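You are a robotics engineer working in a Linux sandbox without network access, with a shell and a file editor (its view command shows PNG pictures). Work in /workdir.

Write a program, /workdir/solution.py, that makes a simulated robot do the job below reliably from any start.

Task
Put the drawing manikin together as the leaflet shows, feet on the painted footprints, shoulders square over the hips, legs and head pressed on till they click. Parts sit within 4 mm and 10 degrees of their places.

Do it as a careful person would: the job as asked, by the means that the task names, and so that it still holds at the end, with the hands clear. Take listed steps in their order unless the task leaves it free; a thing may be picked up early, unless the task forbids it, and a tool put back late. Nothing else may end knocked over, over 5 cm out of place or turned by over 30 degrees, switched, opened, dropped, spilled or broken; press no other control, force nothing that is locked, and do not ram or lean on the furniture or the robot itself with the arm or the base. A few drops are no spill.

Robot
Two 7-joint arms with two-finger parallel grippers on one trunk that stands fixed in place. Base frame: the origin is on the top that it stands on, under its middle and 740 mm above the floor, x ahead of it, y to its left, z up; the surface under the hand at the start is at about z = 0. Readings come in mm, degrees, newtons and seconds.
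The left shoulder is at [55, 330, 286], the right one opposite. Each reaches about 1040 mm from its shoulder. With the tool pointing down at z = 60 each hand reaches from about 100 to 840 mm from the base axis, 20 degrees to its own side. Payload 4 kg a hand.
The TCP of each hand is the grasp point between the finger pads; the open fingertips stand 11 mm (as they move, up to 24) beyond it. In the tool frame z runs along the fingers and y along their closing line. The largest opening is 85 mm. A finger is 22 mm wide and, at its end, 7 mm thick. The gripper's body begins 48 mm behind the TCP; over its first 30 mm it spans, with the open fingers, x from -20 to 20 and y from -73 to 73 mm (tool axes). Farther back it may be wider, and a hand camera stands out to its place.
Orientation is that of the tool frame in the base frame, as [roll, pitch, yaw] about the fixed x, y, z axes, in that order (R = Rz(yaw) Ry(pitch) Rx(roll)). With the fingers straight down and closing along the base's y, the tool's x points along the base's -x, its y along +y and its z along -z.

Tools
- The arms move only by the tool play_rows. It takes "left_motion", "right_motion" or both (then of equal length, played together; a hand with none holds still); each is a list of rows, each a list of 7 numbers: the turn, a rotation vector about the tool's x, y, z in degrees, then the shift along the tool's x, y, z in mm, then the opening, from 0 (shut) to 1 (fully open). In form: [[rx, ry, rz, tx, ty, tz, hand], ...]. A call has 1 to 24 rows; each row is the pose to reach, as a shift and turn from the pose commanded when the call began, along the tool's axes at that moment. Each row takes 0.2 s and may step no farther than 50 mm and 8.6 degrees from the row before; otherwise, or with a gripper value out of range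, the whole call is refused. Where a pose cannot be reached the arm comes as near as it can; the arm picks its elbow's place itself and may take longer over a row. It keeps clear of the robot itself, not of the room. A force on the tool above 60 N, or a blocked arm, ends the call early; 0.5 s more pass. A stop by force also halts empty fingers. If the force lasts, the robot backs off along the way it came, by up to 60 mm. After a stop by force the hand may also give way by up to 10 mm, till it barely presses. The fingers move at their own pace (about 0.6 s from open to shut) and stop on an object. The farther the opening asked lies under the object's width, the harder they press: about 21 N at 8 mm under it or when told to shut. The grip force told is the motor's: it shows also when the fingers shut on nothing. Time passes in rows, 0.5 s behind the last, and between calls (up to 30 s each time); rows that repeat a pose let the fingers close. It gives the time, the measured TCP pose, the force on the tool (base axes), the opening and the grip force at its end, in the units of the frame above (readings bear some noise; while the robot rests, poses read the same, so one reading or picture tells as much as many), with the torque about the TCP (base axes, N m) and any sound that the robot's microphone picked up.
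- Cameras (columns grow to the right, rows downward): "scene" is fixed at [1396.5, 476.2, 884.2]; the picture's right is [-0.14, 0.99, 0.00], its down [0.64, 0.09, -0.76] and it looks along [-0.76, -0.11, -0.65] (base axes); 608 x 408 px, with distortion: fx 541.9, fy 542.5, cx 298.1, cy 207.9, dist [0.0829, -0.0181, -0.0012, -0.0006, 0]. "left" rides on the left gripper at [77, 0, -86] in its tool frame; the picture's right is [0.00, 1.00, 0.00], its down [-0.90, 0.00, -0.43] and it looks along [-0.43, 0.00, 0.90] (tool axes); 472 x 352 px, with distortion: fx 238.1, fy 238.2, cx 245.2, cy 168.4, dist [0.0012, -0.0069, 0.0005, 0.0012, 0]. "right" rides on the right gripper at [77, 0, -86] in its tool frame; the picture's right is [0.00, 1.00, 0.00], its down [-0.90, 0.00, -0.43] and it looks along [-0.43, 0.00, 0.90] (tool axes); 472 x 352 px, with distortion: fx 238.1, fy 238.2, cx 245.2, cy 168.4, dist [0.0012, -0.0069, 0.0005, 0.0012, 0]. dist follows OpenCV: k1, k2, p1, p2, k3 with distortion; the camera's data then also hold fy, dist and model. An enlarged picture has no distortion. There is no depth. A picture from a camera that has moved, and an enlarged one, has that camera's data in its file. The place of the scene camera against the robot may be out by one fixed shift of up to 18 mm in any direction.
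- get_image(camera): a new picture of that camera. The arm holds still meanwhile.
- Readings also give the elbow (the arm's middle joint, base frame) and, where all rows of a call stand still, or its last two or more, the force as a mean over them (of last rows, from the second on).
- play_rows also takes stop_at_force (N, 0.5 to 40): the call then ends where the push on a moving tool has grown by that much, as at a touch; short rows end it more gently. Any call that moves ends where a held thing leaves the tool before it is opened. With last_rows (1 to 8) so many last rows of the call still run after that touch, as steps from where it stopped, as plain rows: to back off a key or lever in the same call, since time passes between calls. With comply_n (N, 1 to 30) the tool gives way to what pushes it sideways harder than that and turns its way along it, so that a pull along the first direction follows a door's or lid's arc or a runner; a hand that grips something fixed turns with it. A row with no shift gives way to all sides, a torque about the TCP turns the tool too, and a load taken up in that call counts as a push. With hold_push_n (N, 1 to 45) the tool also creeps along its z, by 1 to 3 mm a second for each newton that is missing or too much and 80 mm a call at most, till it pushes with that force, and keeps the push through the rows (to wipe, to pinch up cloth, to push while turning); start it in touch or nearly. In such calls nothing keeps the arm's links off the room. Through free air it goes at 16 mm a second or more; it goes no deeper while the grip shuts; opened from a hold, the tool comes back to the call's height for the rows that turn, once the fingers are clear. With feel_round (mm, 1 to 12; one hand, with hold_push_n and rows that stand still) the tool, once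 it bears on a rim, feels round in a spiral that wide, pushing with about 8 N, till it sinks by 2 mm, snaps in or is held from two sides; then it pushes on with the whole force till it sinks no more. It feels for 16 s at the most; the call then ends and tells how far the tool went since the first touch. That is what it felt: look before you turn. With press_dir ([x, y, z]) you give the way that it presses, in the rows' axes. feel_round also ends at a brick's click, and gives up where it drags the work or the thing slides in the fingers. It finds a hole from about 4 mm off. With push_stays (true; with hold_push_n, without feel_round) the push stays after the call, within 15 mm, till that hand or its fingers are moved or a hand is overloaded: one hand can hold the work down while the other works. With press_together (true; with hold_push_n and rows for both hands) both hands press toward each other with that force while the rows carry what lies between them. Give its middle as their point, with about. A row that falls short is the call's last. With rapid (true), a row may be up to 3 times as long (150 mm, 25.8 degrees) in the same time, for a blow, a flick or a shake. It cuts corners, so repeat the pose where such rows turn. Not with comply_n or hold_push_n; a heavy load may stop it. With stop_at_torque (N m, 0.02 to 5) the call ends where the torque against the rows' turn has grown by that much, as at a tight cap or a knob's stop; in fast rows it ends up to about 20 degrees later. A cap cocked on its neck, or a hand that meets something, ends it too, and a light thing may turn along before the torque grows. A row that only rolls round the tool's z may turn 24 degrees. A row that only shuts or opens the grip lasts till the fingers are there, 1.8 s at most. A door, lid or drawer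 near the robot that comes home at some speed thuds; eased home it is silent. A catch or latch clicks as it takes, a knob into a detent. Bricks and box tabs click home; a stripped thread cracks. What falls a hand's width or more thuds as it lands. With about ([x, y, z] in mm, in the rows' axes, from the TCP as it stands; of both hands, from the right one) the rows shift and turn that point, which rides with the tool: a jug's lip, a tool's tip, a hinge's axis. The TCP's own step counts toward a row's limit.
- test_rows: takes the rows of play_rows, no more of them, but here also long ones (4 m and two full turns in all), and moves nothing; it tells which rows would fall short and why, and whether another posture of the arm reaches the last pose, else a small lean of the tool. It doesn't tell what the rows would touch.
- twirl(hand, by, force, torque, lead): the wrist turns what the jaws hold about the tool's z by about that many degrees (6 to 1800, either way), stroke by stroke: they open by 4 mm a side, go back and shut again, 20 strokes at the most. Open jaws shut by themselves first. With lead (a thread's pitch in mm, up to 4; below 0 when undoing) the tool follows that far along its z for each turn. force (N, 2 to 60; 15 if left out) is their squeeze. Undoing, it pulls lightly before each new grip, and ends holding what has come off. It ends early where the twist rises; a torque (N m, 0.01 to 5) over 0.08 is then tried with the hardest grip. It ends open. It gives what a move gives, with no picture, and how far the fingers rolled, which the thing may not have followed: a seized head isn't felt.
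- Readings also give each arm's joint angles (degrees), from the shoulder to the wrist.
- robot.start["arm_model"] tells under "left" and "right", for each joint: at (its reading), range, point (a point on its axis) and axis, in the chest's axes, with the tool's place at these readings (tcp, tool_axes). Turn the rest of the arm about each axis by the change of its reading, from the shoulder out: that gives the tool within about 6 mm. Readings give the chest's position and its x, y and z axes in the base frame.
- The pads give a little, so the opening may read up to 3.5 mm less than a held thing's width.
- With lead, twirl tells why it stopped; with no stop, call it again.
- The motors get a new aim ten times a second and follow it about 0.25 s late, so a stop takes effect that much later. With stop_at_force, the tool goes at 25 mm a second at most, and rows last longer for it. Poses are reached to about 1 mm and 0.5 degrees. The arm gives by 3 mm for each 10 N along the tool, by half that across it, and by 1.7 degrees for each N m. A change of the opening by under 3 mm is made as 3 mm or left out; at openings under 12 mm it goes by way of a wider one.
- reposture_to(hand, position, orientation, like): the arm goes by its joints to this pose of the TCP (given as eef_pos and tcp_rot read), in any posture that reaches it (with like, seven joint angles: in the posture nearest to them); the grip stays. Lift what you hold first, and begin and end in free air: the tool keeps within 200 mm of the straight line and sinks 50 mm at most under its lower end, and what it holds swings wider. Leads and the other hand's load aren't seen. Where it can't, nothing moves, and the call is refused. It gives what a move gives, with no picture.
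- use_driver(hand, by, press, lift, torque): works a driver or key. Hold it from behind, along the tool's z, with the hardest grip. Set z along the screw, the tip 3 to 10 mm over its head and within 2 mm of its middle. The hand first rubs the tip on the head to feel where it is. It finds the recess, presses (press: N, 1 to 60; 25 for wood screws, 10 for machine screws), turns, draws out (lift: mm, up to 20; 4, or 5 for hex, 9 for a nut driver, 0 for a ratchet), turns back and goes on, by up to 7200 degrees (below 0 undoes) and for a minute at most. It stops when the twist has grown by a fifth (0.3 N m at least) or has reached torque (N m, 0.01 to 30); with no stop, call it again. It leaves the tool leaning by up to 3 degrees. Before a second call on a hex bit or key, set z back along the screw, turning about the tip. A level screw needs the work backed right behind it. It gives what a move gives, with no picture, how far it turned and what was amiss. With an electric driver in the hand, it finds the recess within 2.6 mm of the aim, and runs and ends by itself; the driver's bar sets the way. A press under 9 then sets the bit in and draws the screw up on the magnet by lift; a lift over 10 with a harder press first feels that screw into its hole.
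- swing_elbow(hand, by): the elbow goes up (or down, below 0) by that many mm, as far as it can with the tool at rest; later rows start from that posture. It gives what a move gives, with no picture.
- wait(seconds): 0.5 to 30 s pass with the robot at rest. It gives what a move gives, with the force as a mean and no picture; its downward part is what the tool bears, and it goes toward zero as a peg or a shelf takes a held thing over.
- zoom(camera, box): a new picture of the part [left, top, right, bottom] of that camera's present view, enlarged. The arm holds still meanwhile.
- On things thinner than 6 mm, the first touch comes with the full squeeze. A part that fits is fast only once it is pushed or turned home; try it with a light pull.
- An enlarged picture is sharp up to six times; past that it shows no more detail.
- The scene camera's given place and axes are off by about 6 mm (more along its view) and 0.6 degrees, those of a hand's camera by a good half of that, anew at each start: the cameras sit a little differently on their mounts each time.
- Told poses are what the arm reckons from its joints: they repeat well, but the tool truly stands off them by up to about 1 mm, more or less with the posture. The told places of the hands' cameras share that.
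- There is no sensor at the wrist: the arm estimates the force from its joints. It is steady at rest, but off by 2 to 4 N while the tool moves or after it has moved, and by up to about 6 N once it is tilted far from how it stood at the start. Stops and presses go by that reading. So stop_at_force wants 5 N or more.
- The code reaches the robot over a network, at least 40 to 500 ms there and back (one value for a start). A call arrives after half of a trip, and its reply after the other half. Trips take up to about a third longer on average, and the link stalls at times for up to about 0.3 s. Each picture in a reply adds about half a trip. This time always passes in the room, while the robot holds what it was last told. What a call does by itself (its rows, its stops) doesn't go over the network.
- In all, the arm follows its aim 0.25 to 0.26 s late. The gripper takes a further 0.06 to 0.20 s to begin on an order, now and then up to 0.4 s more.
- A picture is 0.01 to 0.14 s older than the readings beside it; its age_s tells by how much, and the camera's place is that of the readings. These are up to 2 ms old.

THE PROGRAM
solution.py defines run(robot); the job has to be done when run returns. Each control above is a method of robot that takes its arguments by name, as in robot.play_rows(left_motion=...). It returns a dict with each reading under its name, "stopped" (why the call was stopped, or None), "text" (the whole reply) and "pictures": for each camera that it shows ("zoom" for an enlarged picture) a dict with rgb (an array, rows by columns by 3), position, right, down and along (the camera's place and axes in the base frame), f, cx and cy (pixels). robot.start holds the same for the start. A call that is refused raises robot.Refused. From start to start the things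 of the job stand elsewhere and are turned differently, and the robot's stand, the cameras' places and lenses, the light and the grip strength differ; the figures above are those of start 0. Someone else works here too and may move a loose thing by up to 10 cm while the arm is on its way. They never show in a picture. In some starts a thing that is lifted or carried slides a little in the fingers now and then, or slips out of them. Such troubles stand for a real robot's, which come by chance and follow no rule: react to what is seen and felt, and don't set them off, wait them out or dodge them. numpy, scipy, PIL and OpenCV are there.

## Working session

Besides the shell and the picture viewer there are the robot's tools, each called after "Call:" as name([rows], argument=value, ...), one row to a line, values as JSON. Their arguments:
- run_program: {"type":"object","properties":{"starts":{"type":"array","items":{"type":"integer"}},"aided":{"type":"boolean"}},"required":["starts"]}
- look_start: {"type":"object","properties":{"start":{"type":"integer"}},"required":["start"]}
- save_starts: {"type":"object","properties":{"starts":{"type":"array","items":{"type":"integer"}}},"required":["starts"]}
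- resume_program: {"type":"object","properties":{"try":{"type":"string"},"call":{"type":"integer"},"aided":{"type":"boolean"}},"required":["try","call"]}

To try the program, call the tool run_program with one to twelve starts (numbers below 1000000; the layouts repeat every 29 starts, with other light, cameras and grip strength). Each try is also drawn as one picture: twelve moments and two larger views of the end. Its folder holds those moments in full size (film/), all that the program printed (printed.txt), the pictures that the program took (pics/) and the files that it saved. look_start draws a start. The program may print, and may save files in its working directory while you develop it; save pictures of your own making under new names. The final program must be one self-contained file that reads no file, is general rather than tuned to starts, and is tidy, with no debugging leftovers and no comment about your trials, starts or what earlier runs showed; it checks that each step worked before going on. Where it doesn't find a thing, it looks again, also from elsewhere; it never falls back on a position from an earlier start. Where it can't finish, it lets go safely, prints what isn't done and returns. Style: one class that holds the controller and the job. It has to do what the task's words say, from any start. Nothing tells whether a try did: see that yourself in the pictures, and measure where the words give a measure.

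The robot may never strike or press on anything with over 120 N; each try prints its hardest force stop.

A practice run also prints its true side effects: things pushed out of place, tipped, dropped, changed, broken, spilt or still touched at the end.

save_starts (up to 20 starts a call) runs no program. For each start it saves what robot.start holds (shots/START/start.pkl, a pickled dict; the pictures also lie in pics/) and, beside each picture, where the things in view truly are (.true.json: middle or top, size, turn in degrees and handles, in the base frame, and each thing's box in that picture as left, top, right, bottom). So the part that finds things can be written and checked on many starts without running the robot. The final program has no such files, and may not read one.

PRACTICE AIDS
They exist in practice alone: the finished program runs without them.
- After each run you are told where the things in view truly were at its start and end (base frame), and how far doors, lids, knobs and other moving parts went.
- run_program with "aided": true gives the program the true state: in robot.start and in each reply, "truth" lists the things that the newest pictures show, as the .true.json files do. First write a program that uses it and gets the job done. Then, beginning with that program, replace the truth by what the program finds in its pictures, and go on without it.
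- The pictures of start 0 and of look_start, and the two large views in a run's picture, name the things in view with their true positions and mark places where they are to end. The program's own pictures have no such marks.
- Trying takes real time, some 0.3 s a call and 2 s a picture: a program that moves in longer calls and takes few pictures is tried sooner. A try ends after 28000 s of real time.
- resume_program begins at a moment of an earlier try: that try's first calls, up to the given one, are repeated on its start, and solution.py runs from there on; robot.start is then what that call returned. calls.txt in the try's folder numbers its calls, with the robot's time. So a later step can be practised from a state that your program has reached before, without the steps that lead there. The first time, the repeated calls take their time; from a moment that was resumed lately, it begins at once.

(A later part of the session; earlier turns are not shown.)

```bash
cd /workdir && cat src/10_head.py src/15_shapes.py src/17_parts.py
```

```text
"""Puts the drawing manikin together. Lengths are in mm, angles in degrees unless noted."""
from functools import cache
from types import SimpleNamespace

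import cv2
import numpy as np
from scipy.optimize import linprog
from scipy.sparse import csr_matrix
from scipy.sparse.csgraph import dijkstra
from scipy.spatial import ConvexHull, KDTree
from scipy.spatial.distance import cdist
from scipy.spatial.transform import Rotation

HANDS = ("left", "right")
UP = np.array([0.0, 0.0, 1.0])
MAX_OPENING = 85.0
PICK_PLAY, PUT_PLAY = 14.0, 6.0  # how much wider than a part the fingers open to take it and to leave it
LINK_MARGIN = 8.0  # more room for the arm's links, whose places are known less well than the hand's
SURE = 1.45  # the merit from which a part counts as recognised
SWING = 10.0  # more room for the hand while the arm changes its posture
TIGHT = 300  # the drawback of a change of posture that begins or ends close to things
JOINT_COSTS = np.array([0.3, 0.3, 0.2, 0.1, 0.15, 0.1, 0.1])
JOINT_SWEEPS = np.array([1, 2, 0.7, 1, 0.4, 0.5, 0.25])  # how much room each joint's turn takes


def changed(thing, **fields):
    """A copy of a record with some fields set anew."""
    return SimpleNamespace(**{**vars(thing), **fields})


# ---------------------------------------------------------------- poses

def unit(v):
    v = np.asarray(v, float)
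    return v / np.maximum(np.linalg.norm(v, axis=-1, keepdims=True), 1e-9)


def pose(position=(0, 0, 0), axes=None):
    """A 4x4 pose."""
    result = np.eye(4)
    result[:3, 3] = position
    if axes is not None:
        result[:3, :3] = axes
    return result


def turn(axis, degrees):
    """A 4x4 turn about 'x', 'y' or 'z'."""
    i, j = {"x": (1, 2), "y": (2, 0), "z": (0, 1)}[axis]
    c, s = np.cos(np.radians(degrees)), np.sin(np.radians(degrees))
    result = np.eye(4)
    result[i, i], result[i, j], result[j, i], result[j, j] = c, -s, s, c
    return result


def shift(x=0.0, y=0.0, z=0.0):
    return pose((x, y, z))


def motions(numbers):
    """Poses (n, 4, 4) from shifts and rotation vectors (n, 6)."""
    result = np.tile(np.eye(4), (len(numbers), 1, 1))
    result[:, :3, 3], result[:, :3, :3] = numbers[:, :3], Rotation.from_rotvec(numbers[:, 3:], degrees=True).as_matrix()
    return result


def inverse(a):
    return pose(-a[:3, :3].T @ a[:3, 3], a[:3, :3].T)


def squared(a):
    """A pose rid of rounding errors."""
    return pose(a[:3, 3], Rotation.from_matrix(a[:3, :3]).as_matrix())


def apply(a, points):
    return np.asarray(points, float) @ a[:3, :3].T + a[:3, 3]


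def heading(a):
    return float(np.degrees(np.arctan2(a[1, 0], a[0, 0])))


def angles(a):
    """Roll, pitch and yaw of a pose."""
    yaw = heading(a)
    rest = turn("z", -yaw) @ a
    return [*np.degrees(np.arctan2((-rest[1, 2], -rest[2, 0]), (rest[1, 1], rest[0, 0]))).tolist(), yaw]


def level(a):
    """A pose set flat on the table."""
    return shift(*a[:2, 3]) @ turn("z", heading(a))


def angle_between(u, v):
    return float(np.degrees(np.arccos(np.clip(unit(u) @ unit(v), -1, 1))))


def wrap(degrees, period=360.0):
    return (degrees + period / 2) % period - period / 2


def turning(a, b):
    """The angles between poses."""
    cosine = (np.sum(a[..., :3, :3] * b[..., :3, :3], (-2, -1)) - 1) / 2
    return np.degrees(np.arccos(np.clip(cosine, -1, 1)))


def apart(a, b):
    """Distance and angle between two poses."""
    return np.linalg.norm(a[:3, 3] - b[:3, 3]), turning(a, b)


def between(a, b, long_way=False, step=45.0, step_angle=8.0):
    """Poses from a (left out) to b; long_way rolls the tool the other way round."""
    x, y, z, w = Rotation.from_matrix(a[:3, :3].T @ b[:3, :3]).as_quat()
    roll = wrap(2 * np.degrees(np.arctan2(z, w)))
    lean = Rotation.from_matrix(b[:3, :3] @ turn("z", -roll)[:3, :3] @ a[:3, :3].T).as_rotvec()
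    if long_way:
        roll -= np.copysign(360, roll)
    way = b[:3, 3] - a[:3, 3]
    turning = np.hypot(roll, np.degrees(np.linalg.norm(lean)))
    count = int(max(np.linalg.norm(way) / step, turning / step_angle)) + 1
    return [pose(a[:3, 3] + way * s, Rotation.from_rotvec(lean * s).as_matrix() @ a[:3, :3]) @ turn("z", roll * s)
            for s in np.arange(1, count + 1) / count]


def block(place, half, corner=0.0):
    """An obstacle: a box about a pose, with its four edges along z rounded."""
    return SimpleNamespace(place=place, half=np.array(half, float) - (corner, corner, 0), corner=corner)


def rod(a, b, radius):
    a, b = np.asarray(a, float), np.asarray(b, float)
    axes = Rotation.align_vectors([b - a], [UP])[0].as_matrix()
    return block(pose((a + b) / 2, axes), (radius, radius, np.linalg.norm(b - a) / 2), radius)


def gaps(points, radii, blocks, far=60.0):
    """For each set of spheres (n, k, 3), its gap to each obstacle (n, blocks), capped at far."""
    result = np.full((len(points), len(blocks)), far)
    if not len(points):
        return result
    of_spheres, of_sets = points.mean(0), points.mean(1)
    middles = np.vstack([of_spheres, of_sets])
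    spread = np.r_[np.linalg.norm(points - of_spheres, axis=2).max(0) + radii,
                   (np.linalg.norm(points - of_sets[:, None], axis=2) + radii).max(1)]
    for i, b in enumerate(blocks):
        near = box_distance(middles, b) - spread < far
        spheres, sets = near[:len(radii)], near[len(radii):]
        if spheres.any() and sets.any():
            result[sets, i] = np.minimum((box_distance(points[sets][:, spheres], b) - radii[spheres]).min(1), far)
    return result


def box_distance(points, b):
    out = np.abs((points - b.place[:3, 3]) @ b.place[:3, :3]) - b.half
    return corner_distance(corner_distance(out[..., 0], out[..., 1]) - b.corner, out[..., 2])


def corner_distance(a, b):
    return np.hypot(np.maximum(a, 0), np.maximum(b, 0)) + np.minimum(np.maximum(a, b), 0)


def segment_distance(points, start, ends):
    """Distances of sets of points (n, k, 3) from the lines that run from one start to each of some ends (n, 3)."""
    points, lines = points - start, (ends - start)[:, None]
    share = np.clip((points * lines).sum(2) / (lines * lines).sum(2), 0, 1)
    return np.linalg.norm(points - share[..., None] * lines, axis=2)


def carry(poses, points):
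    """Points (k, 3) as each of some poses (n, 4, 4) places them: (n, k, 3)."""
    return points @ poses[:, :3, :3].transpose(0, 2, 1) + poses[:, None, :3, 3]


# ---------------------------------------------------------------- the robot's build

CAMERA_MOUNT = shift(77, 0, -86) @ turn("y", -25.5) @ turn("z", 90)
UPPER_ARM, FOREARM, WRIST_TO_TCP = 420.8, 314.4, 309.5


def fingertip(opening):
    """How far the fingertips stand beyond the TCP."""
    return np.sqrt(57.15 ** 2 - (opening / 2 - 5.6) ** 2) - 32.75


def hand_spheres(opening):
    """Spheres (x, y, z, radius) in the tool frame that cover the gripper, its camera and the wrist."""
    tip, side = fingertip(opening), opening / 2
    spheres = [(0, 0, -z, 43) for z in (90, 120, 150, 185, 220, 255)]
    spheres += [(55, 0, -112, 14), (84, 0, -97, 24), (-43, 0, -90, 23), (-43, 0, -110, 23)]
    for s in (-1, 1):
        spheres += [(x, s * (side + 3.6), tip - z, 3.6) for x in (-7.4, 7.4) for z in (5, 11, 18, 26, 34)]
        spheres += [(x, s * (side + 3.6), tip - 3.6, 3.6) for x in (-6, 0, 6)]
        spheres += [(0, s * (side + 7.5), tip - z, 7.5) for z in (13, 22, 31)]
        spheres += [(x, s * (side + 15), tip - 47, 12) for x in (-8, 8)]
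        spheres += [(0, s * (side + 65) / 2, (tip - 112) / 2, 19), (0, s * 54, -70, 21), (0, s * 18, -67, 22),
                    (62, s * 26, -156, 28)]
    return np.array(spheres, float)


def jaws(width, play):
    """Spheres that cover the hand both on a part and opened round it."""
    return np.vstack([hand_spheres(width), hand_spheres(width + play)])


def hand_gap(tools, spheres, blocks):
    """For each tool pose, the least gap between the hand and some obstacles."""
    return gaps(carry(tools, spheres[:, :3]), spheres[:, 3], blocks, 5.0).min(1)


def euler_zyz(axes, flipped):
    """Angles of the turns about z, y and z that give each of these matrices."""
    first = np.arctan2(axes[:, 1, 2], axes[:, 0, 2]) + flipped * np.pi
    second = np.arccos(np.clip(axes[:, 2, 2], -1, 1)) * (1 - 2 * flipped)
    third = np.arctan2(axes[:, 2, 1], -axes[:, 2, 0]) + flipped * np.pi
    return wrap(np.degrees(np.stack([first, second, third], 1)))


def read_arm(model, chest, joints):
    """The arm's joint axes and tool pose with all joints at zero, in the base frame.

    The second joint is kept to the side that it is on: the shelf leaves the upper arm no room to pass the upright."""
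    moved, points, axes = chest, [], []
    for point, axis, reading in zip(model["point"], unit(model["axis"]), model["at"]):
        points.append(apply(moved, point))
        axes.append(moved[:3, :3] @ axis)
        back = Rotation.from_rotvec(-axis * np.radians(reading)).as_matrix()
        moved = moved @ pose(point - back @ point, back)
    axes = np.array(axes)
    cross = np.array([np.cross(np.eye(3), axis) for axis in axes])
    tool = moved @ pose(model["tcp"], Rotation.from_matrix(np.array(model["tool_axes"]).T).as_matrix())
    limits = np.array(model["range"], float)
    limits[1, int(joints[1] < 0)] = 0
    return SimpleNamespace(points=np.array(points), axes=axes, cross=cross, tool=tool,
                           signs=np.sign(axes.sum(1)), limits=limits,
                           shoulder=np.array([*points[0][:2], points[1][2]]))


def forward(arm, joints):
    """Joint points (n, 7, 3), joint axes (n, 7, 3) and tool poses (n, 4, 4) for joint angles (n, 7)."""
    count, radians = len(joints), np.radians(joints)
    turned, moved = np.tile(np.eye(3), (count, 1, 1)), np.zeros((count, 3))
    points, axes = np.empty((count, 7, 3)), np.empty((count, 7, 3))
    for i in range(7):
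        points[:, i], axes[:, i] = turned @ arm.points[i] + moved, turned @ arm.axes[i]
        a = radians[:, i, None, None]
        turned = turned @ (np.eye(3) + np.sin(a) * arm.cross[i] + (1 - np.cos(a)) * (arm.cross[i] @ arm.cross[i]))
        moved = points[:, i] - turned @ arm.points[i]
    tools = np.tile(np.eye(4), (count, 1, 1))
    tools[:, :3, :3], tools[:, :3, 3] = turned @ arm.tool[:3, :3], turned @ arm.tool[:3, 3] + moved
    return points, axes, tools


def approach(arm, joints, goal, rounds=3):
    """Least joint motion toward a tool pose, as the arm itself does it; also tells the miss."""
    for i in range(rounds + 1):
        points, axes, tools = forward(arm, joints)
        spin = Rotation.from_matrix(goal[..., :3, :3] @ tools[:, :3, :3].transpose(0, 2, 1)).as_rotvec()
        miss = np.hstack([goal[..., :3, 3] - tools[:, :3, 3], 300 * spin])
        if i == rounds:
            return joints, np.linalg.norm(miss, axis=1)
        jacobian = np.concatenate([np.cross(axes, tools[:, None, :3, 3] - points), 300 * axes], 2)
        square = jacobian.transpose(0, 2, 1) @ jacobian + 25 * np.eye(6)
        joints = joints + np.degrees(jacobian @ np.linalg.solve(square, miss[..., None]))[..., 0]


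def within_reach(arm, tools):
    """Whether the wrist can get to where these tool poses need it."""
    reach = np.linalg.norm(tools[..., :3, 3] - WRIST_TO_TCP * tools[..., :3, 2] - arm.shoulder, axis=-1)
    return (reach > 250) & (reach < UPPER_ARM + FOREARM - 12)


def postures(arm, goal):
    """Joint angles that reach a tool pose, for a range of elbow places."""
    if not within_reach(arm, goal):
        return np.empty((0, 7))
    way = goal[:3, 3] - WRIST_TO_TCP * goal[:3, 2] - arm.shoulder
    reach = np.linalg.norm(way)
    along = way / reach
    above = unit(UP - along * along[2])
    swivel = np.radians(np.arange(-75, 76, 12.5))[:, None]
    foot = (UPPER_ARM ** 2 - FOREARM ** 2 + reach ** 2) / (2 * reach)
    outward = np.cos(swivel) * above + np.sin(swivel) * np.cross(along, above)
    elbow = foot * along + np.sqrt(UPPER_ARM ** 2 - foot ** 2) * outward
    upper, lower = unit(elbow), unit(way - elbow)
    hinge = unit(np.cross(upper, lower))
    upper_axes, lower_axes = (np.stack([np.cross(hinge, z), hinge, z], 2) for z in (upper, lower))
    bend = np.degrees(np.arccos((upper * lower).sum(1)))[:, None]
    wrist = lower_axes.transpose(0, 2, 1) @ goal[:3, :3] @ arm.tool[:3, :3].T
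    joints = np.vstack([np.hstack([euler_zyz(upper_axes, i), bend, euler_zyz(wrist, j)])
                        for i in (0, 1) for j in (0, 1)]) * arm.signs
    joints = joints[limit_room(arm, joints) > 0]
    if len(joints):
        joints, miss = approach(arm, joints, goal)
        joints = joints[miss < 1.5]
    return joints


def hanging_postures(arm, random):
    """A spread of postures with the tool pointing about down.

    The first ones fold the arm in an upright plane, so that the elbow fits between the wall and the shelf."""
    side = (1, np.sign(arm.limits[1].sum()), 1, 1, 1, 1, 1)
    folded = np.array([(0, lift, 0, bend, 0, 0, 0) for lift, bend in ((25.5, 123), (23.5, 128), (29, 124))]) * side
    others = random.uniform((-170, 10, -170, 40, 0, 0, -160), (170, 65, 170, 140, 0, 0, 160), (60000, 7)) * side
    for joints in (folded, others):
        _, axes, tools = forward(arm, joints)
        hinge, along = axes[:, 3] * arm.signs[3], tools[:, :3, 2]
        joints[:, 4] = np.degrees(np.arctan2(-hinge[:, 2], -np.cross(hinge, along)[:, 2])) * arm.signs[4]
        joints[:, 5] = np.degrees(np.arccos(-along[:, 2])) * arm.signs[5]
    others[::4, 4:6] = wrap(others[::4, 4:6] * (1, -1) + (180, 0))
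    others[::3, 4:6] *= random.uniform(0, 1.2, others[::3, 4:6].shape)
    folded = [(*joints[:4], twist, joints[5] * share, 0) for joints in folded
              for twist, share in ((0, 1), (0, 0.75), (165, -0.9), (-165, -0.9))]
    joints = np.vstack([swung(np.array(folded)), others])
    return joints[limit_room(arm, joints) > 5]


def swung(joints):
    """Some postures, each with the first joint at many angles."""
    return np.array([(first, *rest) for first in range(-165, 166, 15) for rest in joints[:, 1:]])


def limit_room(arm, joints):
    """How far the nearest joint is from its end."""
    return np.minimum(joints - arm.limits[:, 0], arm.limits[:, 1] - joints).min(-1)


def rough_gap(arm, joints, blocks):
    """For each posture, the least gap between some obstacles and the elbow, the wrist or the hand's middle."""
    points, _, tools = forward(arm, joints)
    middles = np.stack([points[:, 3], points[:, 5], tools[:, :3] @ (20, 0, -110, 1), tools[:, :3, 3]], 1)
    return gaps(middles, np.array([64, 60, 65, 35]), blocks, 10.0).min(1)


def link_spheres(points, axes):
    """Centres and radii of spheres along upper arm and forearm and round the rims of the elbow's drum."""
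    shoulder, elbow, wrist, hinge = points[:, 1], points[:, 3], points[:, 5], axes[:, 3]
    centres = [shoulder + (elbow - shoulder) * s + side * axes[:, 1]
               for s, wide in ((0.12, 24), (0.23, 20), (0.34, 15)) for side in (-wide, wide)]
    centres += [shoulder + (elbow - shoulder) * s for s in (0.45, 0.55, 0.66, 0.77, 0.88, 1.0)]
    centres += [elbow + (wrist - elbow) * s for s in (0.17, 0.34, 0.5, 0.67, 0.84, 1.0)]
    radii = [49] * 6 + [56, 53, 55, 57, 58, 49, 56, 53, 48, 46, 48, 50]
    along = axes[:, 2]
    across = np.cross(hinge, along)
    centres += [elbow + s * hinge + 32 * (np.cos(a) * along + np.sin(a) * across)
                for s in (-51, 51) for a in np.arange(8) * np.pi / 4]
    centres += [elbow + s * hinge for s in (-24, 24)]
    return np.stack(centres, 1), np.array(radii + [16] * 16 + [49] * 2)


# ---------------------------------------------------------------- shapes

AROUND = np.radians(np.arange(5.625, 360, 11.25))
CIRCLE = np.column_stack([np.cos(AROUND), np.sin(AROUND)])
SQUARISH = 2.73


def oval(z, a, b=None, power=2.0, at=(0, 0)):
    """A level circle, or a squarish oval with half axes a and b."""
    flat = np.sign(CIRCLE) * np.abs(CIRCLE) ** (2 / power) * (a, b or a) * 1.003 + at
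    return np.column_stack([flat, np.full(len(flat), z)])


def rectangle(z, a, b, corner=0.0, at=(0, 0)):
    """A level rectangle with half sides a and b and rounded corners."""
    flat = np.sign(CIRCLE) * (a - corner, b - corner) + CIRCLE * corner + at
    flat = flat if corner else flat[::8]
    return np.column_stack([flat, np.full(len(flat), z)])


def solid(tone, *rings):
    """A convex piece spanned by rings of points. Its tone is a key of EDGE_SIGNS."""
    points = np.vstack(rings)
    hull = ConvexHull(points)
    return SimpleNamespace(tone=tone, points=points[hull.vertices], planes=np.unique(hull.equations.round(4), axis=0),
                           volume=hull.volume)


def turned(tone, *profile, at=(0, 0)):
    """A convex piece turned about z, from pairs of height and radius."""
    return solid(tone, *(oval(z, radius, at=at) for z, radius in profile))


def peg(base, top, at=(0, 0)):
    return turned("steel", (base, 3), (top - 1, 3), (top, 2), at=at)


def mark(tone, ring, lift=0.05):
    """A line on a level face; lift leads from it up, or down, to the open air."""
    return SimpleNamespace(tone=tone, points=ring, lift=np.array([0, 0, lift]))


def form(pieces, marks=()):
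    """A body made of convex pieces, with the marks that show on its faces."""
    centre = np.average([p.points.mean(0) for p in pieces], 0, [p.volume for p in pieces])
    return SimpleNamespace(pieces=pieces, marks=list(marks), points=np.vstack([p.points for p in pieces]), centre=centre)


def joined(things):
    """One body, in the base frame, of several things as they stand."""
    pieces, marks = [], []
    for thing in things:
        back = inverse(thing.place)
        pieces += [changed(p, points=apply(thing.place, p.points), planes=p.planes @ back)
                   for p in SHAPES[thing.kind].pieces]
        marks += [changed(m, points=apply(thing.place, m.points), lift=thing.place[:3, :3] @ m.lift)
                  for m in SHAPES[thing.kind].marks]
    return form(pieces, marks)


def body_blocks(body, place):
    """Obstacles that cover a body."""
    blocks = []
    for piece in body.pieces:
        low, high = piece.points.min(0), piece.points.max(0)
        half, middle = (high - low) / 2, (high + low) / 2
        cut = half[0] + half[1] - np.abs(piece.points - middle)[:, :2].sum(1).max()
        blocks.append(block(place @ pose(middle), half, min(cut / 0.586, *half[:2])))
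    return blocks


def body_spheres(body, place):
    """Spheres (x, y, z, radius) that fill a body."""
    spheres = []
    for piece in body.pieces:
        low, high = piece.points.min(0), piece.points.max(0)
        radius = max((high - low).min() / 2, 2.0)
        spans = np.maximum(high - low - 2 * radius, 0)
        steps = [m + np.linspace(-s, s, int(np.ceil(s / radius - 0.1)) + 1) / 2 for m, s in zip((low + high) / 2, spans)]
        spheres += [(*centre, radius) for centre in apply(place, np.stack(np.meshgrid(*steps), -1).reshape(-1, 3))]
    return np.array(spheres)


def finger_pads(opening):
    """The pads and the fingers behind them, in the tool frame."""
    tip, pieces = fingertip(opening), []
    face = np.vstack([rectangle(0, 11, 19, 5.4, (0, tip - 19))[:16], [(-11, tip - 38, 0), (11, tip - 38, 0)]])
    for side in (-1, 1):
        inner = side * (opening / 2 + 0.3)
        pieces.append(solid("black", *(face[:, [0, 2, 1]] + (0, inner + side * y, 0) for y in (0, 6.8))))
        pieces.append(solid("black", *(rectangle(tip - z, 6.4, half, at=(0, inner + side * (6.8 + half)))
                                       for z, half in ((6, 2.6), (11, 3.6), (38, 3.6)))))
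    return form(pieces)


def finger_links(opening):
    """Pieces that cover the palm and the links between it and the fingers."""
    tip, pieces = fingertip(opening), [solid("black", rectangle(-50, 21, 30), rectangle(-62, 26, 36))]
    for side in (-1, 1):
        inner = side * opening / 2
        pieces.append(solid("black", rectangle(tip - 38, 13.5, 5, at=(0, inner + side * 12)),
                            rectangle(tip - 54, 19.5, 8, at=(0, inner + side * 12)),
                            rectangle(-62, 19.5, 9, at=(0, side * 18))))
        pieces.append(solid("black", rectangle(tip - 43, 13.5, 8, at=(0, inner + side * 15)),
                            rectangle(-64, 13.5, 10, at=(0, side * 63))))
    return form(pieces)


def lofted(*profile):
    """A piece of light wood with a squarish oval section, from triples of height and half axes."""
    return solid("light", *(oval(z, a, b, SQUARISH) for z, a, b in profile))


def mirrored(height, *profile):
    return profile + tuple((height - z, radius) for z, radius in profile)


def bore(height):
    """The marks of a countersunk hole through a part."""
    return [mark("hole", oval(1.3, 3.3), -1.4), mark("hole", oval(height - 1.3, 3.3), 1.4)]


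LEAFLET_LEAN = turn("x", -26)
PLINTH_ON_BOARD, RACK_ON_BOARD = shift(0, 30, 10), shift(250, 80, 10)
TABLE = rectangle(0, 885, 390, at=(0, 130))

# Each shape's origin is where it is seated; z is up and a standing figure faces -y.
SHAPES = {
    "plinth": form(
        [turned("dark", (0, 62), (16, 62), (20, 57.8)), peg(20, 32, (-14, 0)), peg(20, 32, (14, 0))],
        [mark("white", rectangle(20, 10.8, 20.25, 6, (x, -12))) for x in (-14, 14)]),
    "rack": form([solid("dark", rectangle(0, 27.1, 13, 0.9), rectangle(125, 27.1, 13, 0.9))]),
    "board": form([solid("grey", rectangle(0, 380, 150), rectangle(10, 380, 150))]),
    "leaflet": form([solid("white", *(apply(LEAFLET_LEAN, rectangle(z, 210, 2, at=(0, 2))) for z in (0, 297)))]),
    "stud": form([turned("dark", (0, 3.2), (9, 3.2))]),
    "leg": form([
        solid("light", *(rectangle(z, 8.45 - d, 20 - d, 5.8 - d, (0, -11))
                         for z, d in ((0, 1), (1, 0), (6.8, 0), (8.3, 1.4)))),
        turned("dark", (8.3, 6.7), (12.7, 7.35), (17.9, 6)),
        turned("light", (17.9, 6.2), (40.2, 7.95), (53, 8.7), (64.1, 7.45)),
        turned("dark", (64.1, 6), (66.5, 7.8), (71.2, 7.8), (73.8, 5.8)),
        turned("light", (73.8, 7.95), (96, 10.35), (112.2, 11.35), (120.5, 10.4)),
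        turned("dark", (120.5, 10.3), (125.2, 8.8), (128.3, 7.45)), peg(128.3, 139)],
        [mark("crease", oval(128.3, 7.45))]),
    "hips": form([lofted((0, 24.85, 14.8), (4, 26.95, 16), (16, 25.95, 15.2), (28.1, 21.85, 12.95), (30.1, 19.3, 11.5)),
                  peg(30.1, 62)], [mark("crease", oval(30.1, 19.3, 11.5, SQUARISH))]),
    "ball": form([turned("dark", *mirrored(20, (0, 9.5), (3.4, 12.1), (6.7, 13.4), (9.8, 13.75)))],
                 bore(20) + [mark("crease", oval(20, 9.5)), mark("crease", oval(0, 9.5), -0.05)]),
    "chest": form([lofted((0, 15.4, 10.2), (3, 19.95, 11.9), (22.3, 26, 15.65), (36.3, 28.3, 16.9), (48, 28.3, 16.7),
                          (51, 26.4, 15.7)), peg(51, 73.3)],
                  [mark("hole", rectangle(49.55, 1.65, 4.15, at=(x, 0)), 1.55) for x in (-19.1, 19.1)]
                  + [mark("crease", oval(51, 26.4, 15.7, SQUARISH))]),
    "arm": form([
        turned("dark", (6.1, 4), (2.55, 8), (-2, 9.35), (-4.1, 9.4), (-7.4, 9), (-11.5, 7.5), at=(20.5, 0)),
        turned("light", (-11.5, 7.6), (-25.9, 8), (-48.4, 6), at=(20.5, 0)),
        turned("dark", (-48.4, 4.3), (-50.2, 6.1), (-54.8, 6.1), (-56.5, 4.3), at=(20.5, 0)),
        turned("light", (-56.5, 6.05), (-66.4, 6.6), (-89.5, 4.2), at=(20.5, 0)),
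        solid("light", *(oval(z, a, b, at=(20.5, 0)) for z, a, b in
                         ((-89.5, 2.5, 3.35), (-97.6, 4, 6.7), (-106.8, 3.6, 6), (-112.7, 1.8, 3)))),
        solid("steel", *(rectangle(z, 9.5, 3.7, at=(8.25, 0)) for z in (0, 3.3))),
        solid("steel", *(rectangle(z, 1.25, 3.7) for z in (-10, 0)))]),
    "neck": form([turned("dark", *mirrored(12, (0, 6.5), (1, 7.5)))], bore(12)),
    "head": form([turned("light", (0, 6.8), (4, 9.6), (11, 12.3), (19.5, 13.5), (23.5, 13.3), (28.5, 12.1),
                         (33.7, 8.9), (36.4, 4))],
                 [mark("crease", oval(28.5, 12.1)), mark("crease", oval(33.7, 8.9)), mark("hole", oval(1.3, 3.3), -1.4)]),
}


# ---------------------------------------------------------------- parts

def part(seats, rests_on, entry, sites, spins=1, flips=False, clicks=False, drops=(0,)):
    """How a part joins the figure.

    seats: its poses on the plinth; rests_on: the parts that show where that is; entry: how far it slides on;
    sites: where to grip it, as x, z and the widths across y and x; spins and flips: how it may be turned;
    drops: how far above its seat it may be left to slide down its peg."""
    return SimpleNamespace(seats=seats, rests_on=rests_on, entry=entry, sites=sites, spins=spins, flips=flips,
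                           clicks=clicks, drops=drops)


PARTS = {
    "leg": part([shift(x, 0, 20) for x in (-14, 14)], ["plinth"], 12, [(0, 110, 22.7, 22.7), (0, 48, 17.5, 17.5)],
                clicks=True),
    "hips": part([shift(z=148.3)], ["leg"], 10.7, [(0, 10, 32, 53.6), (0, 19, 30.5, 52)], spins=2),
    "ball": part([shift(z=178.4)], ["hips"], 32, [(0, 10, 27.5, 27.5)], spins=12, flips=True, drops=(0, 6)),
    "chest": part([shift(z=198.4)], ["hips", "ball"], 12, [(0, 40, 33.8, 56.6)], spins=2),
    "arm": part([turn("z", a) @ shift(19.1, 0, 249.4) for a in (0, 180)], ["chest"], 10,
                [(20.5, -4, 18.8, 18.8), (20.5, -26, 16, 16), (20.5, -62, 13, 13)]),
    "neck": part([shift(z=249.4)], ["chest"], 22.3, [(0, 6, 15, 15)], spins=12, flips=True, drops=(0, 4, 8)),
    "head": part([shift(z=261.4)], ["chest", "neck"], 10.3, [(0, 19, 27, 27)], spins=12, clicks=True),
}
ORDER = [kind for kind in PARTS for _ in PARTS[kind].seats]
RACK_SLOTS = [RACK_ON_BOARD @ turn("z", a) @ shift(19.1, 0, 125.3) @ turn("y", 3) for a in (0, 180)]
STATIONS = np.array([(0, -20, 10), (230, -20, 10), (-230, -20, 10), (120, -150, 10), (-120, -150, 10), (120, 90, 10),
                     (-120, 90, 10), (400, -120, 10), (-400, -120, 10), (380, 120, 10), (-380, 120, 10)], float)


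@cache
def symmetries(kind):
    """The poses in which a part fills the same room as it does unmoved."""
    spins = [turn("z", 360 * i / PARTS[kind].spins) for i in range(PARTS[kind].spins)]
    flip = shift(z=SHAPES[kind].points[:, 2].max()) @ turn("x", 180)
    return spins + [spin @ flip for spin in spins if PARTS[kind].flips]


def tilt(poses):
    """How far tools are from pointing straight down."""
    return np.degrees(np.arccos(np.clip(-poses[..., 2, 2], -1, 1)))


def is_upright(kind, place):
    """Whether a part stands as it does in the figure."""
    return place[2, 2] > 0.98 or (PARTS[kind].flips and place[2, 2] < -0.98)


def is_hanging(thing):
    """Whether a loose thing is an arm on the rack."""
    return thing.kind == "arm" and thing.place[2, 3] > 100


def grips_of(thing):
    """Ways to grip a part as it rests: tool poses in its frame, each with its width, site and drawback."""
    up, found = thing.place[2, :3], []
    level = np.degrees(np.arctan2(up[1], up[0])) if np.hypot(*up[:2]) > 0.2 else 0.0
    offsets = (0, -4, 4) if is_upright(thing.kind, thing.place) else (0, -4, 4, -7, 7)
    for rank, (x, z, across_y, across_x) in enumerate(PARTS[thing.kind].sites):
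        for spin in np.arange(0, 360, 15) + level if across_y == across_x else (0, 90, 180, 270):
            width = across_x if spin % 180 == 90 else across_y
            for lean in range(-165, 181, 15):
                site = shift(x, 0, z) @ turn("z", spin) @ turn("y", lean) @ turn("x", 180)
                if tilt(thing.place @ site) < 62 and abs(up @ site[:3, 1]) < 0.45:
                    found += [SimpleNamespace(tool=site @ shift(off, 0, depth - fingertip(width)), width=width, site=site,
                                              drawback=25 * rank + (width - across_y) + 120 / depth + 8 * abs(off))
                              for depth in (2.5, 4.5, 6, 8, 11, 15) for off in offsets]
    return found


def room_blocks(board):
    """The table, the board, and the wall with its shelf, brackets and peg rail."""
    boxes = [((-2000, -2000, -500), (2000, 2000, 0)), ((-380, -150, 0), (380, 150, 10)),
             ((-2000, 531, 0), (2000, 1500, 2000)), ((-2000, 290, 737), (2000, 1500, 2000)),
             ((-520, 516, 410), (120, 1500, 495))]
    boxes += [((x - 60, 390, 590), (x + 60, 1500, 800)) for x in (-620, 620)]
    pegs = [rod(*apply(board, [(x, 530, 450), (x, 450, 464)]), 11) for x in (-400, -200, 0)]
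    return [block(board @ pose(np.add(low, high) / 2), np.subtract(high, low) / 2) for low, high in boxes] + pegs
```

```bash
cd /workdir && cat src/30_motion.py
```

```text
# ---------------------------------------------------------------- the controller and the job

class ManikinBuilder:
    """Finds the parts, takes them one by one and seats them. A step that fails raises RuntimeError."""

    def __init__(self, robot):
        self.robot = robot
        self.readings = dict(robot.start)
        chest = pose(robot.start["chest position"], np.array(robot.start["chest axes"]).T)
        self.arms = {hand: read_arm(robot.start["arm_model"][hand], chest, self.joints(hand)) for hand in HANDS}
        self.opening = {hand: MAX_OPENING for hand in HANDS}
        self.mount = {hand: CAMERA_MOUNT for hand in HANDS}
        self.mount_share = {hand: 0.35 for hand in HANDS}
        self.grey = {hand: np.zeros(2) for hand in HANDS}
        self.near = self.far = None
        self.board = np.eye(4)
        self.figure = [SimpleNamespace(kind="plinth", place=PLINTH_ON_BOARD, seat=np.eye(4))]
        self.loose = [SimpleNamespace(kind="rack", place=RACK_ON_BOARD)]
        self.loose += [SimpleNamespace(kind="arm", place=slot, merit=2) for slot in RACK_SLOTS]
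        self.held = self.unchecked = None
        self.overviews = []
        self.last_seen = []
        self.aim, self.failed_aims = np.eye(4), []
        self.clicks = 0
        self.random = np.random.default_rng(0)
        self.shunned = {hand: [] for hand in HANDS}
        self.wedged = False

    # ------------------------------------------------------------ readings

    def call(self, name, **arguments):
        """Calls the robot, and keeps track of its readings and of the part that it holds."""
        reply = getattr(self.robot, name)(**arguments)
        self.readings.update(reply)
        self.clicks += any("heard" in line and "snap" in line for line in reply.get("text", "").splitlines())
        if self.held is not None:
            self.held.place = self.tool(self.held.hand) @ self.held.hold
        return reply

    def tool(self, hand):
        axes = Rotation.from_euler("xyz", self.readings[hand + "_tcp_rot"], degrees=True).as_matrix()
        return pose(self.readings[hand + "_eef_pos"], axes)

    def joints(self, hand):
        return np.array(self.readings[hand + "_joint angles"], float)

    def width(self, hand):
        return float(self.readings[hand + "_grip_width"])

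    def check_grip(self):
        """Gives up the held part if the fingers have lost it."""
        if self.held is not None and self.width(self.held.hand) < 5:
            lost, self.held = self.held, None
            self.last_seen = [lost.place[:3, 3]]
            raise RuntimeError(f"the {lost.kind} has left the fingers")

    # ------------------------------------------------------------ clearance

    def robot_blocks(self, hand):
        """The trunk and the other arm."""
        other = HANDS[1 - HANDS.index(hand)]
        points, _, tools = forward(self.arms[other], self.joints(other)[None])
        blocks = [rod((0, 0, -50), (0, 0, 80), 65), rod((0, 0, 0), (0, 0, 1000), 38)]
        chain = [points[0, 1] * (1, 1, 0), points[0, 1], points[0, 3], points[0, 5], apply(tools[0], (0, 0, -140))]
        blocks += [rod(a - 55 * unit(b - a), b + 55 * unit(b - a), 70) for a, b in zip(chain, chain[1:])]
        return blocks + [block(tools[0] @ shift(22, 0, -80), (92, 80, 105), 40)]

    def obstacles(self, hand, but=None):
        """All that a hand has to keep clear of."""
        blocks = self.robot_blocks(hand) + room_blocks(self.board)
        for thing in self.loose + self.figure:
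            if thing.kind == "leaflet":
                blocks.append(block(thing.place @ LEAFLET_LEAN @ shift(0, 12, 150), (222, 20, 162)))
            elif thing is not but:
                blocks += body_blocks(SHAPES[thing.kind], thing.place)
        return blocks

    def moving_spheres(self, hand, opening=None):
        """Spheres that cover the hand, as it is and as it is to open, and what it holds."""
        spheres = [hand_spheres(self.width(hand))]
        if opening is not None:
            spheres.append(hand_spheres(opening))
        if self.held is not None and self.held.hand == hand:
            spheres.append(body_spheres(SHAPES[self.held.kind], self.held.hold))
        return np.vstack(spheres)

    def room(self, hand, joints, blocks, spheres):
        """For each posture, its gap to each obstacle and, last, a measure of the room that the arm leaves itself."""
        arm = self.arms[hand]
        points, axes, tools = forward(arm, joints)
        on_hand, (on_links, radii) = carry(tools, spheres[:, :3]), link_spheres(points, axes)
        found = np.minimum(gaps(on_hand, spheres[:, 3], blocks), gaps(on_links, radii + LINK_MARGIN, blocks))
        own = [(segment_distance(on_hand, arm.shoulder, end) - spheres[:, 3]).min(1) - 55
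               for end in (points[:, 3], points[:, 1] * (1, 1, 0))]
        own += [2 * np.abs(joints - posture).max(1) - 12 for posture in self.shunned[hand]]
        return np.column_stack([found, np.minimum(np.min(own + [5 * (limit_room(arm, joints) - 3)], 0), 60)])

    def path_room(self, hand, joints, path, blocks, spheres):
        """The room (steps, n, obstacles) along a path of rows from each posture, and the postures at its end."""
        traced, reached = [joints], np.ones(len(joints), bool)
        for goal in path:
            joints, miss = approach(self.arms[hand], joints, goal, 2)
            traced.append(joints)
            reached &= miss < 2.5
        if len(joints) == 1:
            traced = [a + (b - a) * s for a, b in zip(traced, traced[1:]) for s in (0, 0.25, 0.5, 0.75)] + traced[-1:]
        room = self.room(hand, np.vstack(traced), blocks, spheres).reshape(len(traced), len(joints), len(blocks) + 1)
        room[:, ~reached] = -1e3
        return room, joints

    def path_test(self, hand, stops, blocks, spheres, then=None):
        """A function that tells, for postures at the first of some poses, whether rows lead through the rest."""
        path = [p for a, b in zip(stops, stops[1:]) for p in between(a, b, step=30)]

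        def passable(joints, slack=0.0):
            room, ends = self.path_room(hand, joints, path, blocks, spheres)
            fit = (room[:, :, :-1].min((0, 2)) > -0.5 - slack) & (room[:, :, -1].min(0) > 5 - 2 * slack)
            return fit & then(ends, slack) if then and fit.any() else fit
        return passable

    @staticmethod
    def roomy(room, tight_start=True, tight_end=True):
        """Whether paths keep a margin, which may dwindle only toward an end that is tight anyway."""
        wanted = np.full(room.shape, 8.0)
        if tight_start:
            wanted = np.minimum(wanted, np.maximum(np.maximum.accumulate(room) - 4, np.clip(room[0] - 1.5, -45, 1)))
        if tight_end:
            wanted = np.minimum(wanted, np.maximum(np.maximum.accumulate(room[::-1])[::-1] - 4, 1))
        return (room >= wanted).all((0, 2))

    # ------------------------------------------------------------ planning

    def lifted(self, hand, tool, height):
        """The tool pose raised to a height and drawn to where the arm reaches it."""
        result = tool.copy()
        result[2, 3] = max(tool[2, 3], height)
        way = result[:3, 3] - WRIST_TO_TCP * result[:3, 2] - self.arms[hand].shoulder
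        out = np.linalg.norm(way[:2])
        farthest = np.sqrt(max(700.0 ** 2 - way[2] ** 2, 1.0))
        if height > tool[2, 3] and out > farthest:
            result[:2, 3] -= way[:2] * (1 - farthest / out)
        return result

    def safe_height(self, spheres, *tools):
        """The tool's height at which it passes over any loose part, wherever that may have been put."""
        kinds = self.missing()[self.held is not None:]
        top = max([SHAPES[kind].points[:, 2].max() for kind in kinds] + [40])
        return top + 22 + max((spheres[:, 3] - spheres[:, :3] @ tool[2, :3]).max() for tool in tools)

    def crossings(self, hand, goal, spheres):
        """Pairs of poses over the tool and over a goal, from the lowest safe height up."""
        start = self.tool(hand)
        lowest = min(start[2, 3], goal[2, 3])
        if np.linalg.norm(goal[:2, 3] - start[:2, 3]) > 110:
            lowest = max(lowest, self.safe_height(spheres, start, goal))
        heights = [lowest] + [h for h in (130, 190, 250, 310, 370, 440) if h > lowest + 20]
        return [(self.lifted(hand, start, h), self.lifted(hand, goal, h)) for h in heights]

    def plan_rows(self, hand, goal, then, blocks, spheres):
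        """A way to a pose by rows alone, or None."""
        start, now = self.tool(hand), self.joints(hand)[None]
        for long_way in (False, True):
            for a, b in self.crossings(hand, goal, spheres):
                path = between(start, a, step=35) + between(a, b, long_way) + between(b, goal, step=35)
                room, end = self.path_room(hand, now, path, blocks, spheres)
                if self.roomy(room)[0] and then(end, 3)[0]:
                    return path, [], []
        return None

    def ramps(self, hand, goals, then, blocks, spheres):
        """The postures to which rows lead up from the tool, and those from which they lead down to any of some goals.

        Each comes with these rows and a drawback. The present posture and those at the goals need no rows."""
        start, now, arm = self.tool(hand), self.joints(hand), self.arms[hand]
        rises, sinks = [SimpleNamespace(joints=now, rows=[start], drawback=TIGHT)], []
        for a, _ in self.crossings(hand, goals[0], spheres):
            rows = between(start, a, step=35)
            room, top = self.path_room(hand, now[None], rows, blocks, spheres)
            if self.roomy(room)[0] and hand_gap(a[None], spheres + (0, 0, 0, SWING), blocks)[0] >= 4:
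                rises.append(SimpleNamespace(joints=top[0], rows=rows, drawback=len(rows)))
        for rank, goal in enumerate(goals):
            for b, drawback in [(goal, TIGHT)] + [(b, 0) for _, b in self.crossings(hand, goal, spheres)]:
                options, rows = postures(arm, b), between(b, goal, step=35)
                if len(options) and hand_gap(b[None], spheres + (0, 0, 0, SWING), blocks)[0] >= 2:
                    room, end = self.path_room(hand, options, rows, blocks, spheres)
                    fit = self.roomy(room, tight_start=False) & then(goal)(end)
                    drawbacks = drawback + 12 * rank + len(rows) + 2 * (60 - room[0].min(1)) + np.abs(options[:, 4])
                    sinks += [SimpleNamespace(joints=q, rows=rows, drawback=d) for q, d in zip(options[fit], drawbacks[fit])]
        return rises, sinks

    def can_sweep(self, hand, a, b, blocks, spheres):
        """Whether the joints can turn evenly from one posture to another, the tool near its straight line."""
        places = forward(self.arms[hand], np.linspace(a, b, 12))[2][:, :3, 3]
        straight = np.linspace(places[0], places[-1], len(places))
        if np.linalg.norm(places - straight, axis=1).max() > 150 or places[:, 2].min() < straight[:, 2].min() - 30:
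            return False
        count = max(np.abs(b - a).max() / 3, np.linalg.norm(np.diff(places, axis=0), axis=1).max() * 0.7)
        return self.roomy(self.room(hand, np.linspace(a, b, int(count) + 3), blocks, spheres)[:, None])[0]

    def wriggle(self, hand, joints, blocks, spheres):
        """Small steps of the tool that lead from a posture to more room, each with the posture that it leaves."""
        arm, height = self.arms[hand], self.safe_height(spheres, turn("x", 180))
        joints, tools = joints[None, None], forward(arm, joints[None])[2][None]
        floors, steps = np.minimum(self.room(hand, joints[0], blocks, spheres) - 1.5, 8), np.zeros((1, 6))
        for size in np.geomspace(2, 14, 30).clip(0, 10):
            i = self.random.integers(len(steps), size=90)
            steps = 1.3 * unit(steps[i]) + self.random.normal(0, 0.5, (90, 6))
            goals = tools[i, -1] @ motions(unit(steps) * size * (1.6, 1.6, 1.6, 0.35, 0.35, 0.7))
            reached, miss = approach(arm, joints[i, -1], goals, 2)
            room = self.room(hand, reached, blocks, spheres)
            lack = np.maximum(36 - room, 0) ** 2 / 20
            lack = lack.sum(1) + np.maximum(height - goals[:, 2, 3], 0) / 4 + tilt(goals) / 2
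            best = [j for j in lack.argsort() if miss[j] < 1 and (room[j] >= floors[i[j]]).all()][:9]
            if not best:
                break
            joints, tools = (np.hstack([old[i], new[:, None]])[best] for old, new in ((joints, reached), (tools, goals)))
            floors, steps = np.maximum(floors[i], np.minimum(room - 4, 8))[best], steps[best]
        return list(tools[0]), joints[0]

    def winding_ramps(self, hand, ramps, blocks, spheres):
        """Ramps that wind out of the tight postures among some others; their rows lead outward."""
        found, starts = [], []
        for ramp in ramps:
            if ramp.drawback >= TIGHT and len(starts) < 4 and all(np.abs(ramp.joints - q).max() > 30 for q in starts):
                starts.append(ramp.joints)
                rows, joints = self.wriggle(hand, ramp.joints, blocks, spheres)
                free = self.room(hand, joints, blocks, spheres + (0, 0, 0, SWING)).min(1) > 2
                found += [SimpleNamespace(joints=joints[i], rows=rows[:i + 1], drawback=ramp.drawback - TIGHT / 2 + 2 * i)
                          for i in np.flatnonzero(free)[::-4]]
        return found

    def roadmap(self, hand, rises, sinks, blocks, spheres):
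        """Postures, those of the rises and sinks first, and pairs of them that are near each other, with costs."""
        arm, ends = self.arms[hand], np.array([ramp.joints for ramp in rises + sinks])
        outermost = [max(ramps, key=lambda ramp: len(ramp.rows)).joints for ramps in (rises, sinks)]
        wide = np.vstack([swung(np.array(outermost)), hanging_postures(arm, self.random)])
        wide = wide[rough_gap(arm, wide, blocks) > 0][:2600]
        wide = wide[self.room(hand, wide, blocks, spheres).min(1) >= 9]
        nodes = np.vstack([ends, wide])
        weighted = nodes * JOINT_SWEEPS
        nearest = len(ends) + KDTree(weighted[len(ends):]).query(weighted, 30)[1]
        pairs = np.column_stack([np.arange(nearest.size) // 30, nearest.ravel()])
        pairs = np.unique(np.vstack([pairs, pairs[:, ::-1]]), axis=0)
        pairs = pairs[(pairs[:, 1] >= len(rises)) & ((pairs[:, 0] < len(rises)) | (pairs[:, 0] >= len(ends)))]
        clear = np.minimum(rough_gap(arm, nodes, blocks)[pairs].min(1) - 1, 0)
        pairs = pairs[rough_gap(arm, nodes[pairs].mean(1), blocks) > clear]
        low = forward(arm, nodes)[2][:, 2, 3] < self.safe_height(spheres, turn("x", 180))
        costs = 15 + np.linalg.norm(weighted[pairs[:, 0]] - weighted[pairs[:, 1]], axis=1) + 60 * low[pairs[:, 1]]
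        return nodes, pairs, costs

    def find_detour(self, hand, rises, sinks, blocks, spheres):
        """A way from one of some rises through the roadmap to one of some sinks, or None."""
        nodes, pairs, costs = self.roadmap(hand, rises, sinks, blocks, spheres)
        origin, sound = len(nodes), set()
        pairs = np.vstack([pairs, [(origin, i) for i in range(len(rises))]])
        costs = np.r_[costs, [rise.drawback for rise in rises]]
        for _ in range(1000):
            graph = csr_matrix((costs, pairs.T), shape=(origin + 1,) * 2)
            total, before = dijkstra(graph, indices=origin, return_predecessors=True)
            total = total[len(rises):][:len(sinks)] + [sink.drawback for sink in sinks]
            if total.min() > 1e6:
                break
            route = [len(rises) + total.argmin()]
            while route[0] >= len(rises):
                route.insert(0, before[route[0]])
            for i, j in set(zip(route, route[1:])) - sound:
                if self.can_sweep(hand, nodes[i], nodes[j], blocks, spheres):
                    sound.add((i, j))
                else:
                    costs[(pairs[:, 0] == i) & (pairs[:, 1] == j)] = 2e6
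            if sound.issuperset(zip(route, route[1:])):
                return rises[route[0]].rows, self.straighten(hand, nodes[route], blocks, spheres), sinks[total.argmin()].rows
        return None

    def straighten(self, hand, route, blocks, spheres):
        """A route of postures without needless stops or wrist turns; its start is left out."""
        even = route.copy()
        even[:, 6] = np.linspace(route[0, 6], route[-1, 6], len(route))
        if all(self.can_sweep(hand, a, b, blocks, spheres) for a, b in zip(even, even[1:])):
            route = even
        kept = [0]
        while kept[-1] < len(route) - 1:
            kept.append(next(j for j in range(len(route) - 1, kept[-1], -1) if j == kept[-1] + 1
                             or self.can_sweep(hand, route[kept[-1]], route[j], blocks, spheres)))
        return list(route[kept[1:]])

    def plan_travel(self, hand, goals, then, spheres):
        """A way to one of some poses, as rows, postures and rows again, that leaves the arm fit for what follows.

        then(goal)(joints) tells for postures at a goal whether the next moves can be made from them."""
        blocks, feasible = self.obstacles(hand), []
        for goal in goals:
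            ends = postures(self.arms[hand], goal) if len(feasible) < 7 else []
            if len(ends) and (then(goal)(ends) & (self.room(hand, ends, blocks, spheres).min(1) > 1)).any():
                feasible.append(goal)
                way = self.plan_rows(hand, goal, then(goal), blocks, spheres)
                if way is not None:
                    return way
        rises, sinks = self.ramps(hand, feasible[:4], then, blocks, spheres) if feasible else ([], [])
        if not sinks:
            return None
        wide = spheres + (0, 0, 0, SWING)
        pairs = [(rise.drawback + sink.drawback + np.abs(rise.joints - sink.joints).max(), rise, sink)
                 for rise in rises for sink in sinks]
        for _, rise, sink in sorted(pairs, key=lambda pair: pair[0])[:30]:
            if self.can_sweep(hand, rise.joints, sink.joints, blocks, wide):
                return rise.rows, [sink.joints], sink.rows
        sinks.sort(key=lambda sink: sink.drawback)
        for _ in range(2):
            rises += self.winding_ramps(hand, rises, blocks, spheres)
            sinks += [changed(ramp, rows=ramp.rows[::-1]) for ramp in self.winding_ramps(hand, sinks, blocks, spheres)]
            way = self.find_detour(hand, rises, sinks, blocks, wide)
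            if way is not None:
                return way
        return None

    # ------------------------------------------------------------ motion

    def play(self, hand, path, opening=None, **options):
        """Plays tool poses as rows, with the fingers going to an opening in mm. Returns the last reply."""
        if opening is not None:
            self.opening[hand] = opening
        grip = float(np.clip(self.opening[hand] / MAX_OPENING, 0, 1))
        start = self.tool(hand)
        size = int(np.ceil(len(path) / np.ceil(len(path) / 24)))
        for first in range(0, len(path), size):
            steps = [inverse(start) @ goal for goal in path[first:first + size]]
            rows = [[*Rotation.from_matrix(s[:3, :3]).as_rotvec(degrees=True).tolist(), *s[:3, 3].tolist(), grip]
                    for s in steps]
            reply = self.call("play_rows", **{hand + "_motion": rows}, **options)
            self.check_grip()
            start = start @ steps[-1]
            if reply["stopped"] or apart(self.tool(hand), start)[0] > 15:
                break
        return reply

    def line(self, hand, goal, step=45.0, opening=None, **options):
        return self.play(hand, between(self.tool(hand), goal, step=step), opening, **options)

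    def set_grip(self, hand, opening):
        return self.play(hand, [self.tool(hand)], opening)

    def follow(self, hand, path, opening=None):
        """Plays a path, if it moves at all, and lets the arm settle. Tells whether the tool is at its end."""
        start = self.tool(hand)
        path = [p for p, q in zip(path, [start] + path) if max(apart(p, q)) > 0.3]
        if not path and opening in (None, self.opening[hand]):
            return True
        path = path or [start]
        if self.play(hand, path + path[-1:], opening)["stopped"]:
            self.shunned[hand].append(self.joints(hand))
            reached = np.argmin([sum(apart(self.tool(hand), p)) for p in path])
            self.wedged = bool(self.line(hand, ([start] * 2 + path)[reached], step=10)["stopped"])
            return False
        distance, angle = apart(self.tool(hand), path[-1])
        return distance < 4 and angle < 2

    def turn_joints(self, hand, joints):
        """Sends the arm to a posture. Tells whether it was stopped on the way."""
        goal = forward(self.arms[hand], joints[None])[2][0]
        try:
            reply = self.call("reposture_to", hand=hand, position=goal[:3, 3].tolist(), orientation=angles(goal),
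                              like=joints.tolist())
        except self.robot.Refused:
            return False
        self.check_grip()
        return bool(reply["stopped"])

    def reposture(self, hand, joints):
        """Changes the arm's posture, in stages so short that it picks no way of its own. Tells whether it got there."""
        stages = int(np.abs(joints - self.joints(hand)).max() / 50) + 1
        for stage in np.linspace(self.joints(hand), joints, stages + 1)[1:]:
            start = self.joints(hand)
            if self.turn_joints(hand, stage):
                self.shunned[hand].append(self.joints(hand))
                self.wedged = self.turn_joints(hand, start)
                return False
            if np.abs(self.joints(hand) - stage).max() > 9:
                self.shunned[hand].append(stage)
                return False
        return True

    def visit(self, hand, goals, then=None, opening=None):
        """Takes the tool round everything known to one of some poses, the first ones by preference.

        Tells whether it got there; then(goal) gives the test that the posture there has to pass.
        The fingers go to an opening: before the move if it is narrower, else after it."""
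        then = then or (lambda goal: lambda joints, slack=0: np.ones(len(joints), bool))
        narrow = None
        if opening is not None:
            narrow, room = min(opening, self.opening[hand]), hand_gap(np.array(goals), hand_spheres(opening), self.obstacles(hand))
            goals = [goal for goal, gap in zip(goals, room) if gap > 1]
        for _ in range(4):
            way = None if self.wedged else self.plan_travel(hand, goals, then, self.moving_spheres(hand, narrow))
            if way is None:
                return False
            first, route, last = way
            goal = (first + last)[-1]
            if (self.follow(hand, first, narrow) and all(self.reposture(hand, joints) for joints in route)
                    and self.follow(hand, last) and max(apart(self.tool(hand), goal)) < 4
                    and then(goal)(self.joints(hand)[None], 5)[0]):
                return self.follow(hand, [], opening)
        return False

    def visit_nearest(self, hand, goals, then=None, opening=None):
        """As visit, with the poses that are nearest and least slanted first."""
        goals = sorted(goals, key=lambda goal: np.dot(apart(self.tool(hand), goal), (1, 3)) + 3 * tilt(goal))
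        return self.visit(hand, goals, then, opening)

    def stand_off(self, hand, near, points, then, opening=None):
        """Goes beside and above a pose, for a first look at some points that lie there."""
        blocks, spheres = self.obstacles(hand), self.moving_spheres(hand, opening)
        height = max(self.safe_height(spheres, near), near[2, 3] + 15)
        side = np.copysign(45, (self.arms[hand].shoulder - near[:3, 3]) @ near[:3, 1])
        bases = [near @ shift(z=(height - near[2, 3]) / near[2, 2])] if 10 < tilt(near) < 63 else []
        goals = [self.lifted(hand, base @ shift(x, y), height)
                 for x in (0, -45) for base in bases + [near] for y in (side, -side, 0)] + [near]
        goals = [goal for goal in goals if in_sight(self.preview(hand, goal), points).mean() > 0.35] or goals
        if not self.visit(hand, goals, lambda goal: self.path_test(hand, [goal, near], blocks, spheres, then), opening):
            raise RuntimeError("the arm finds no way there")
```

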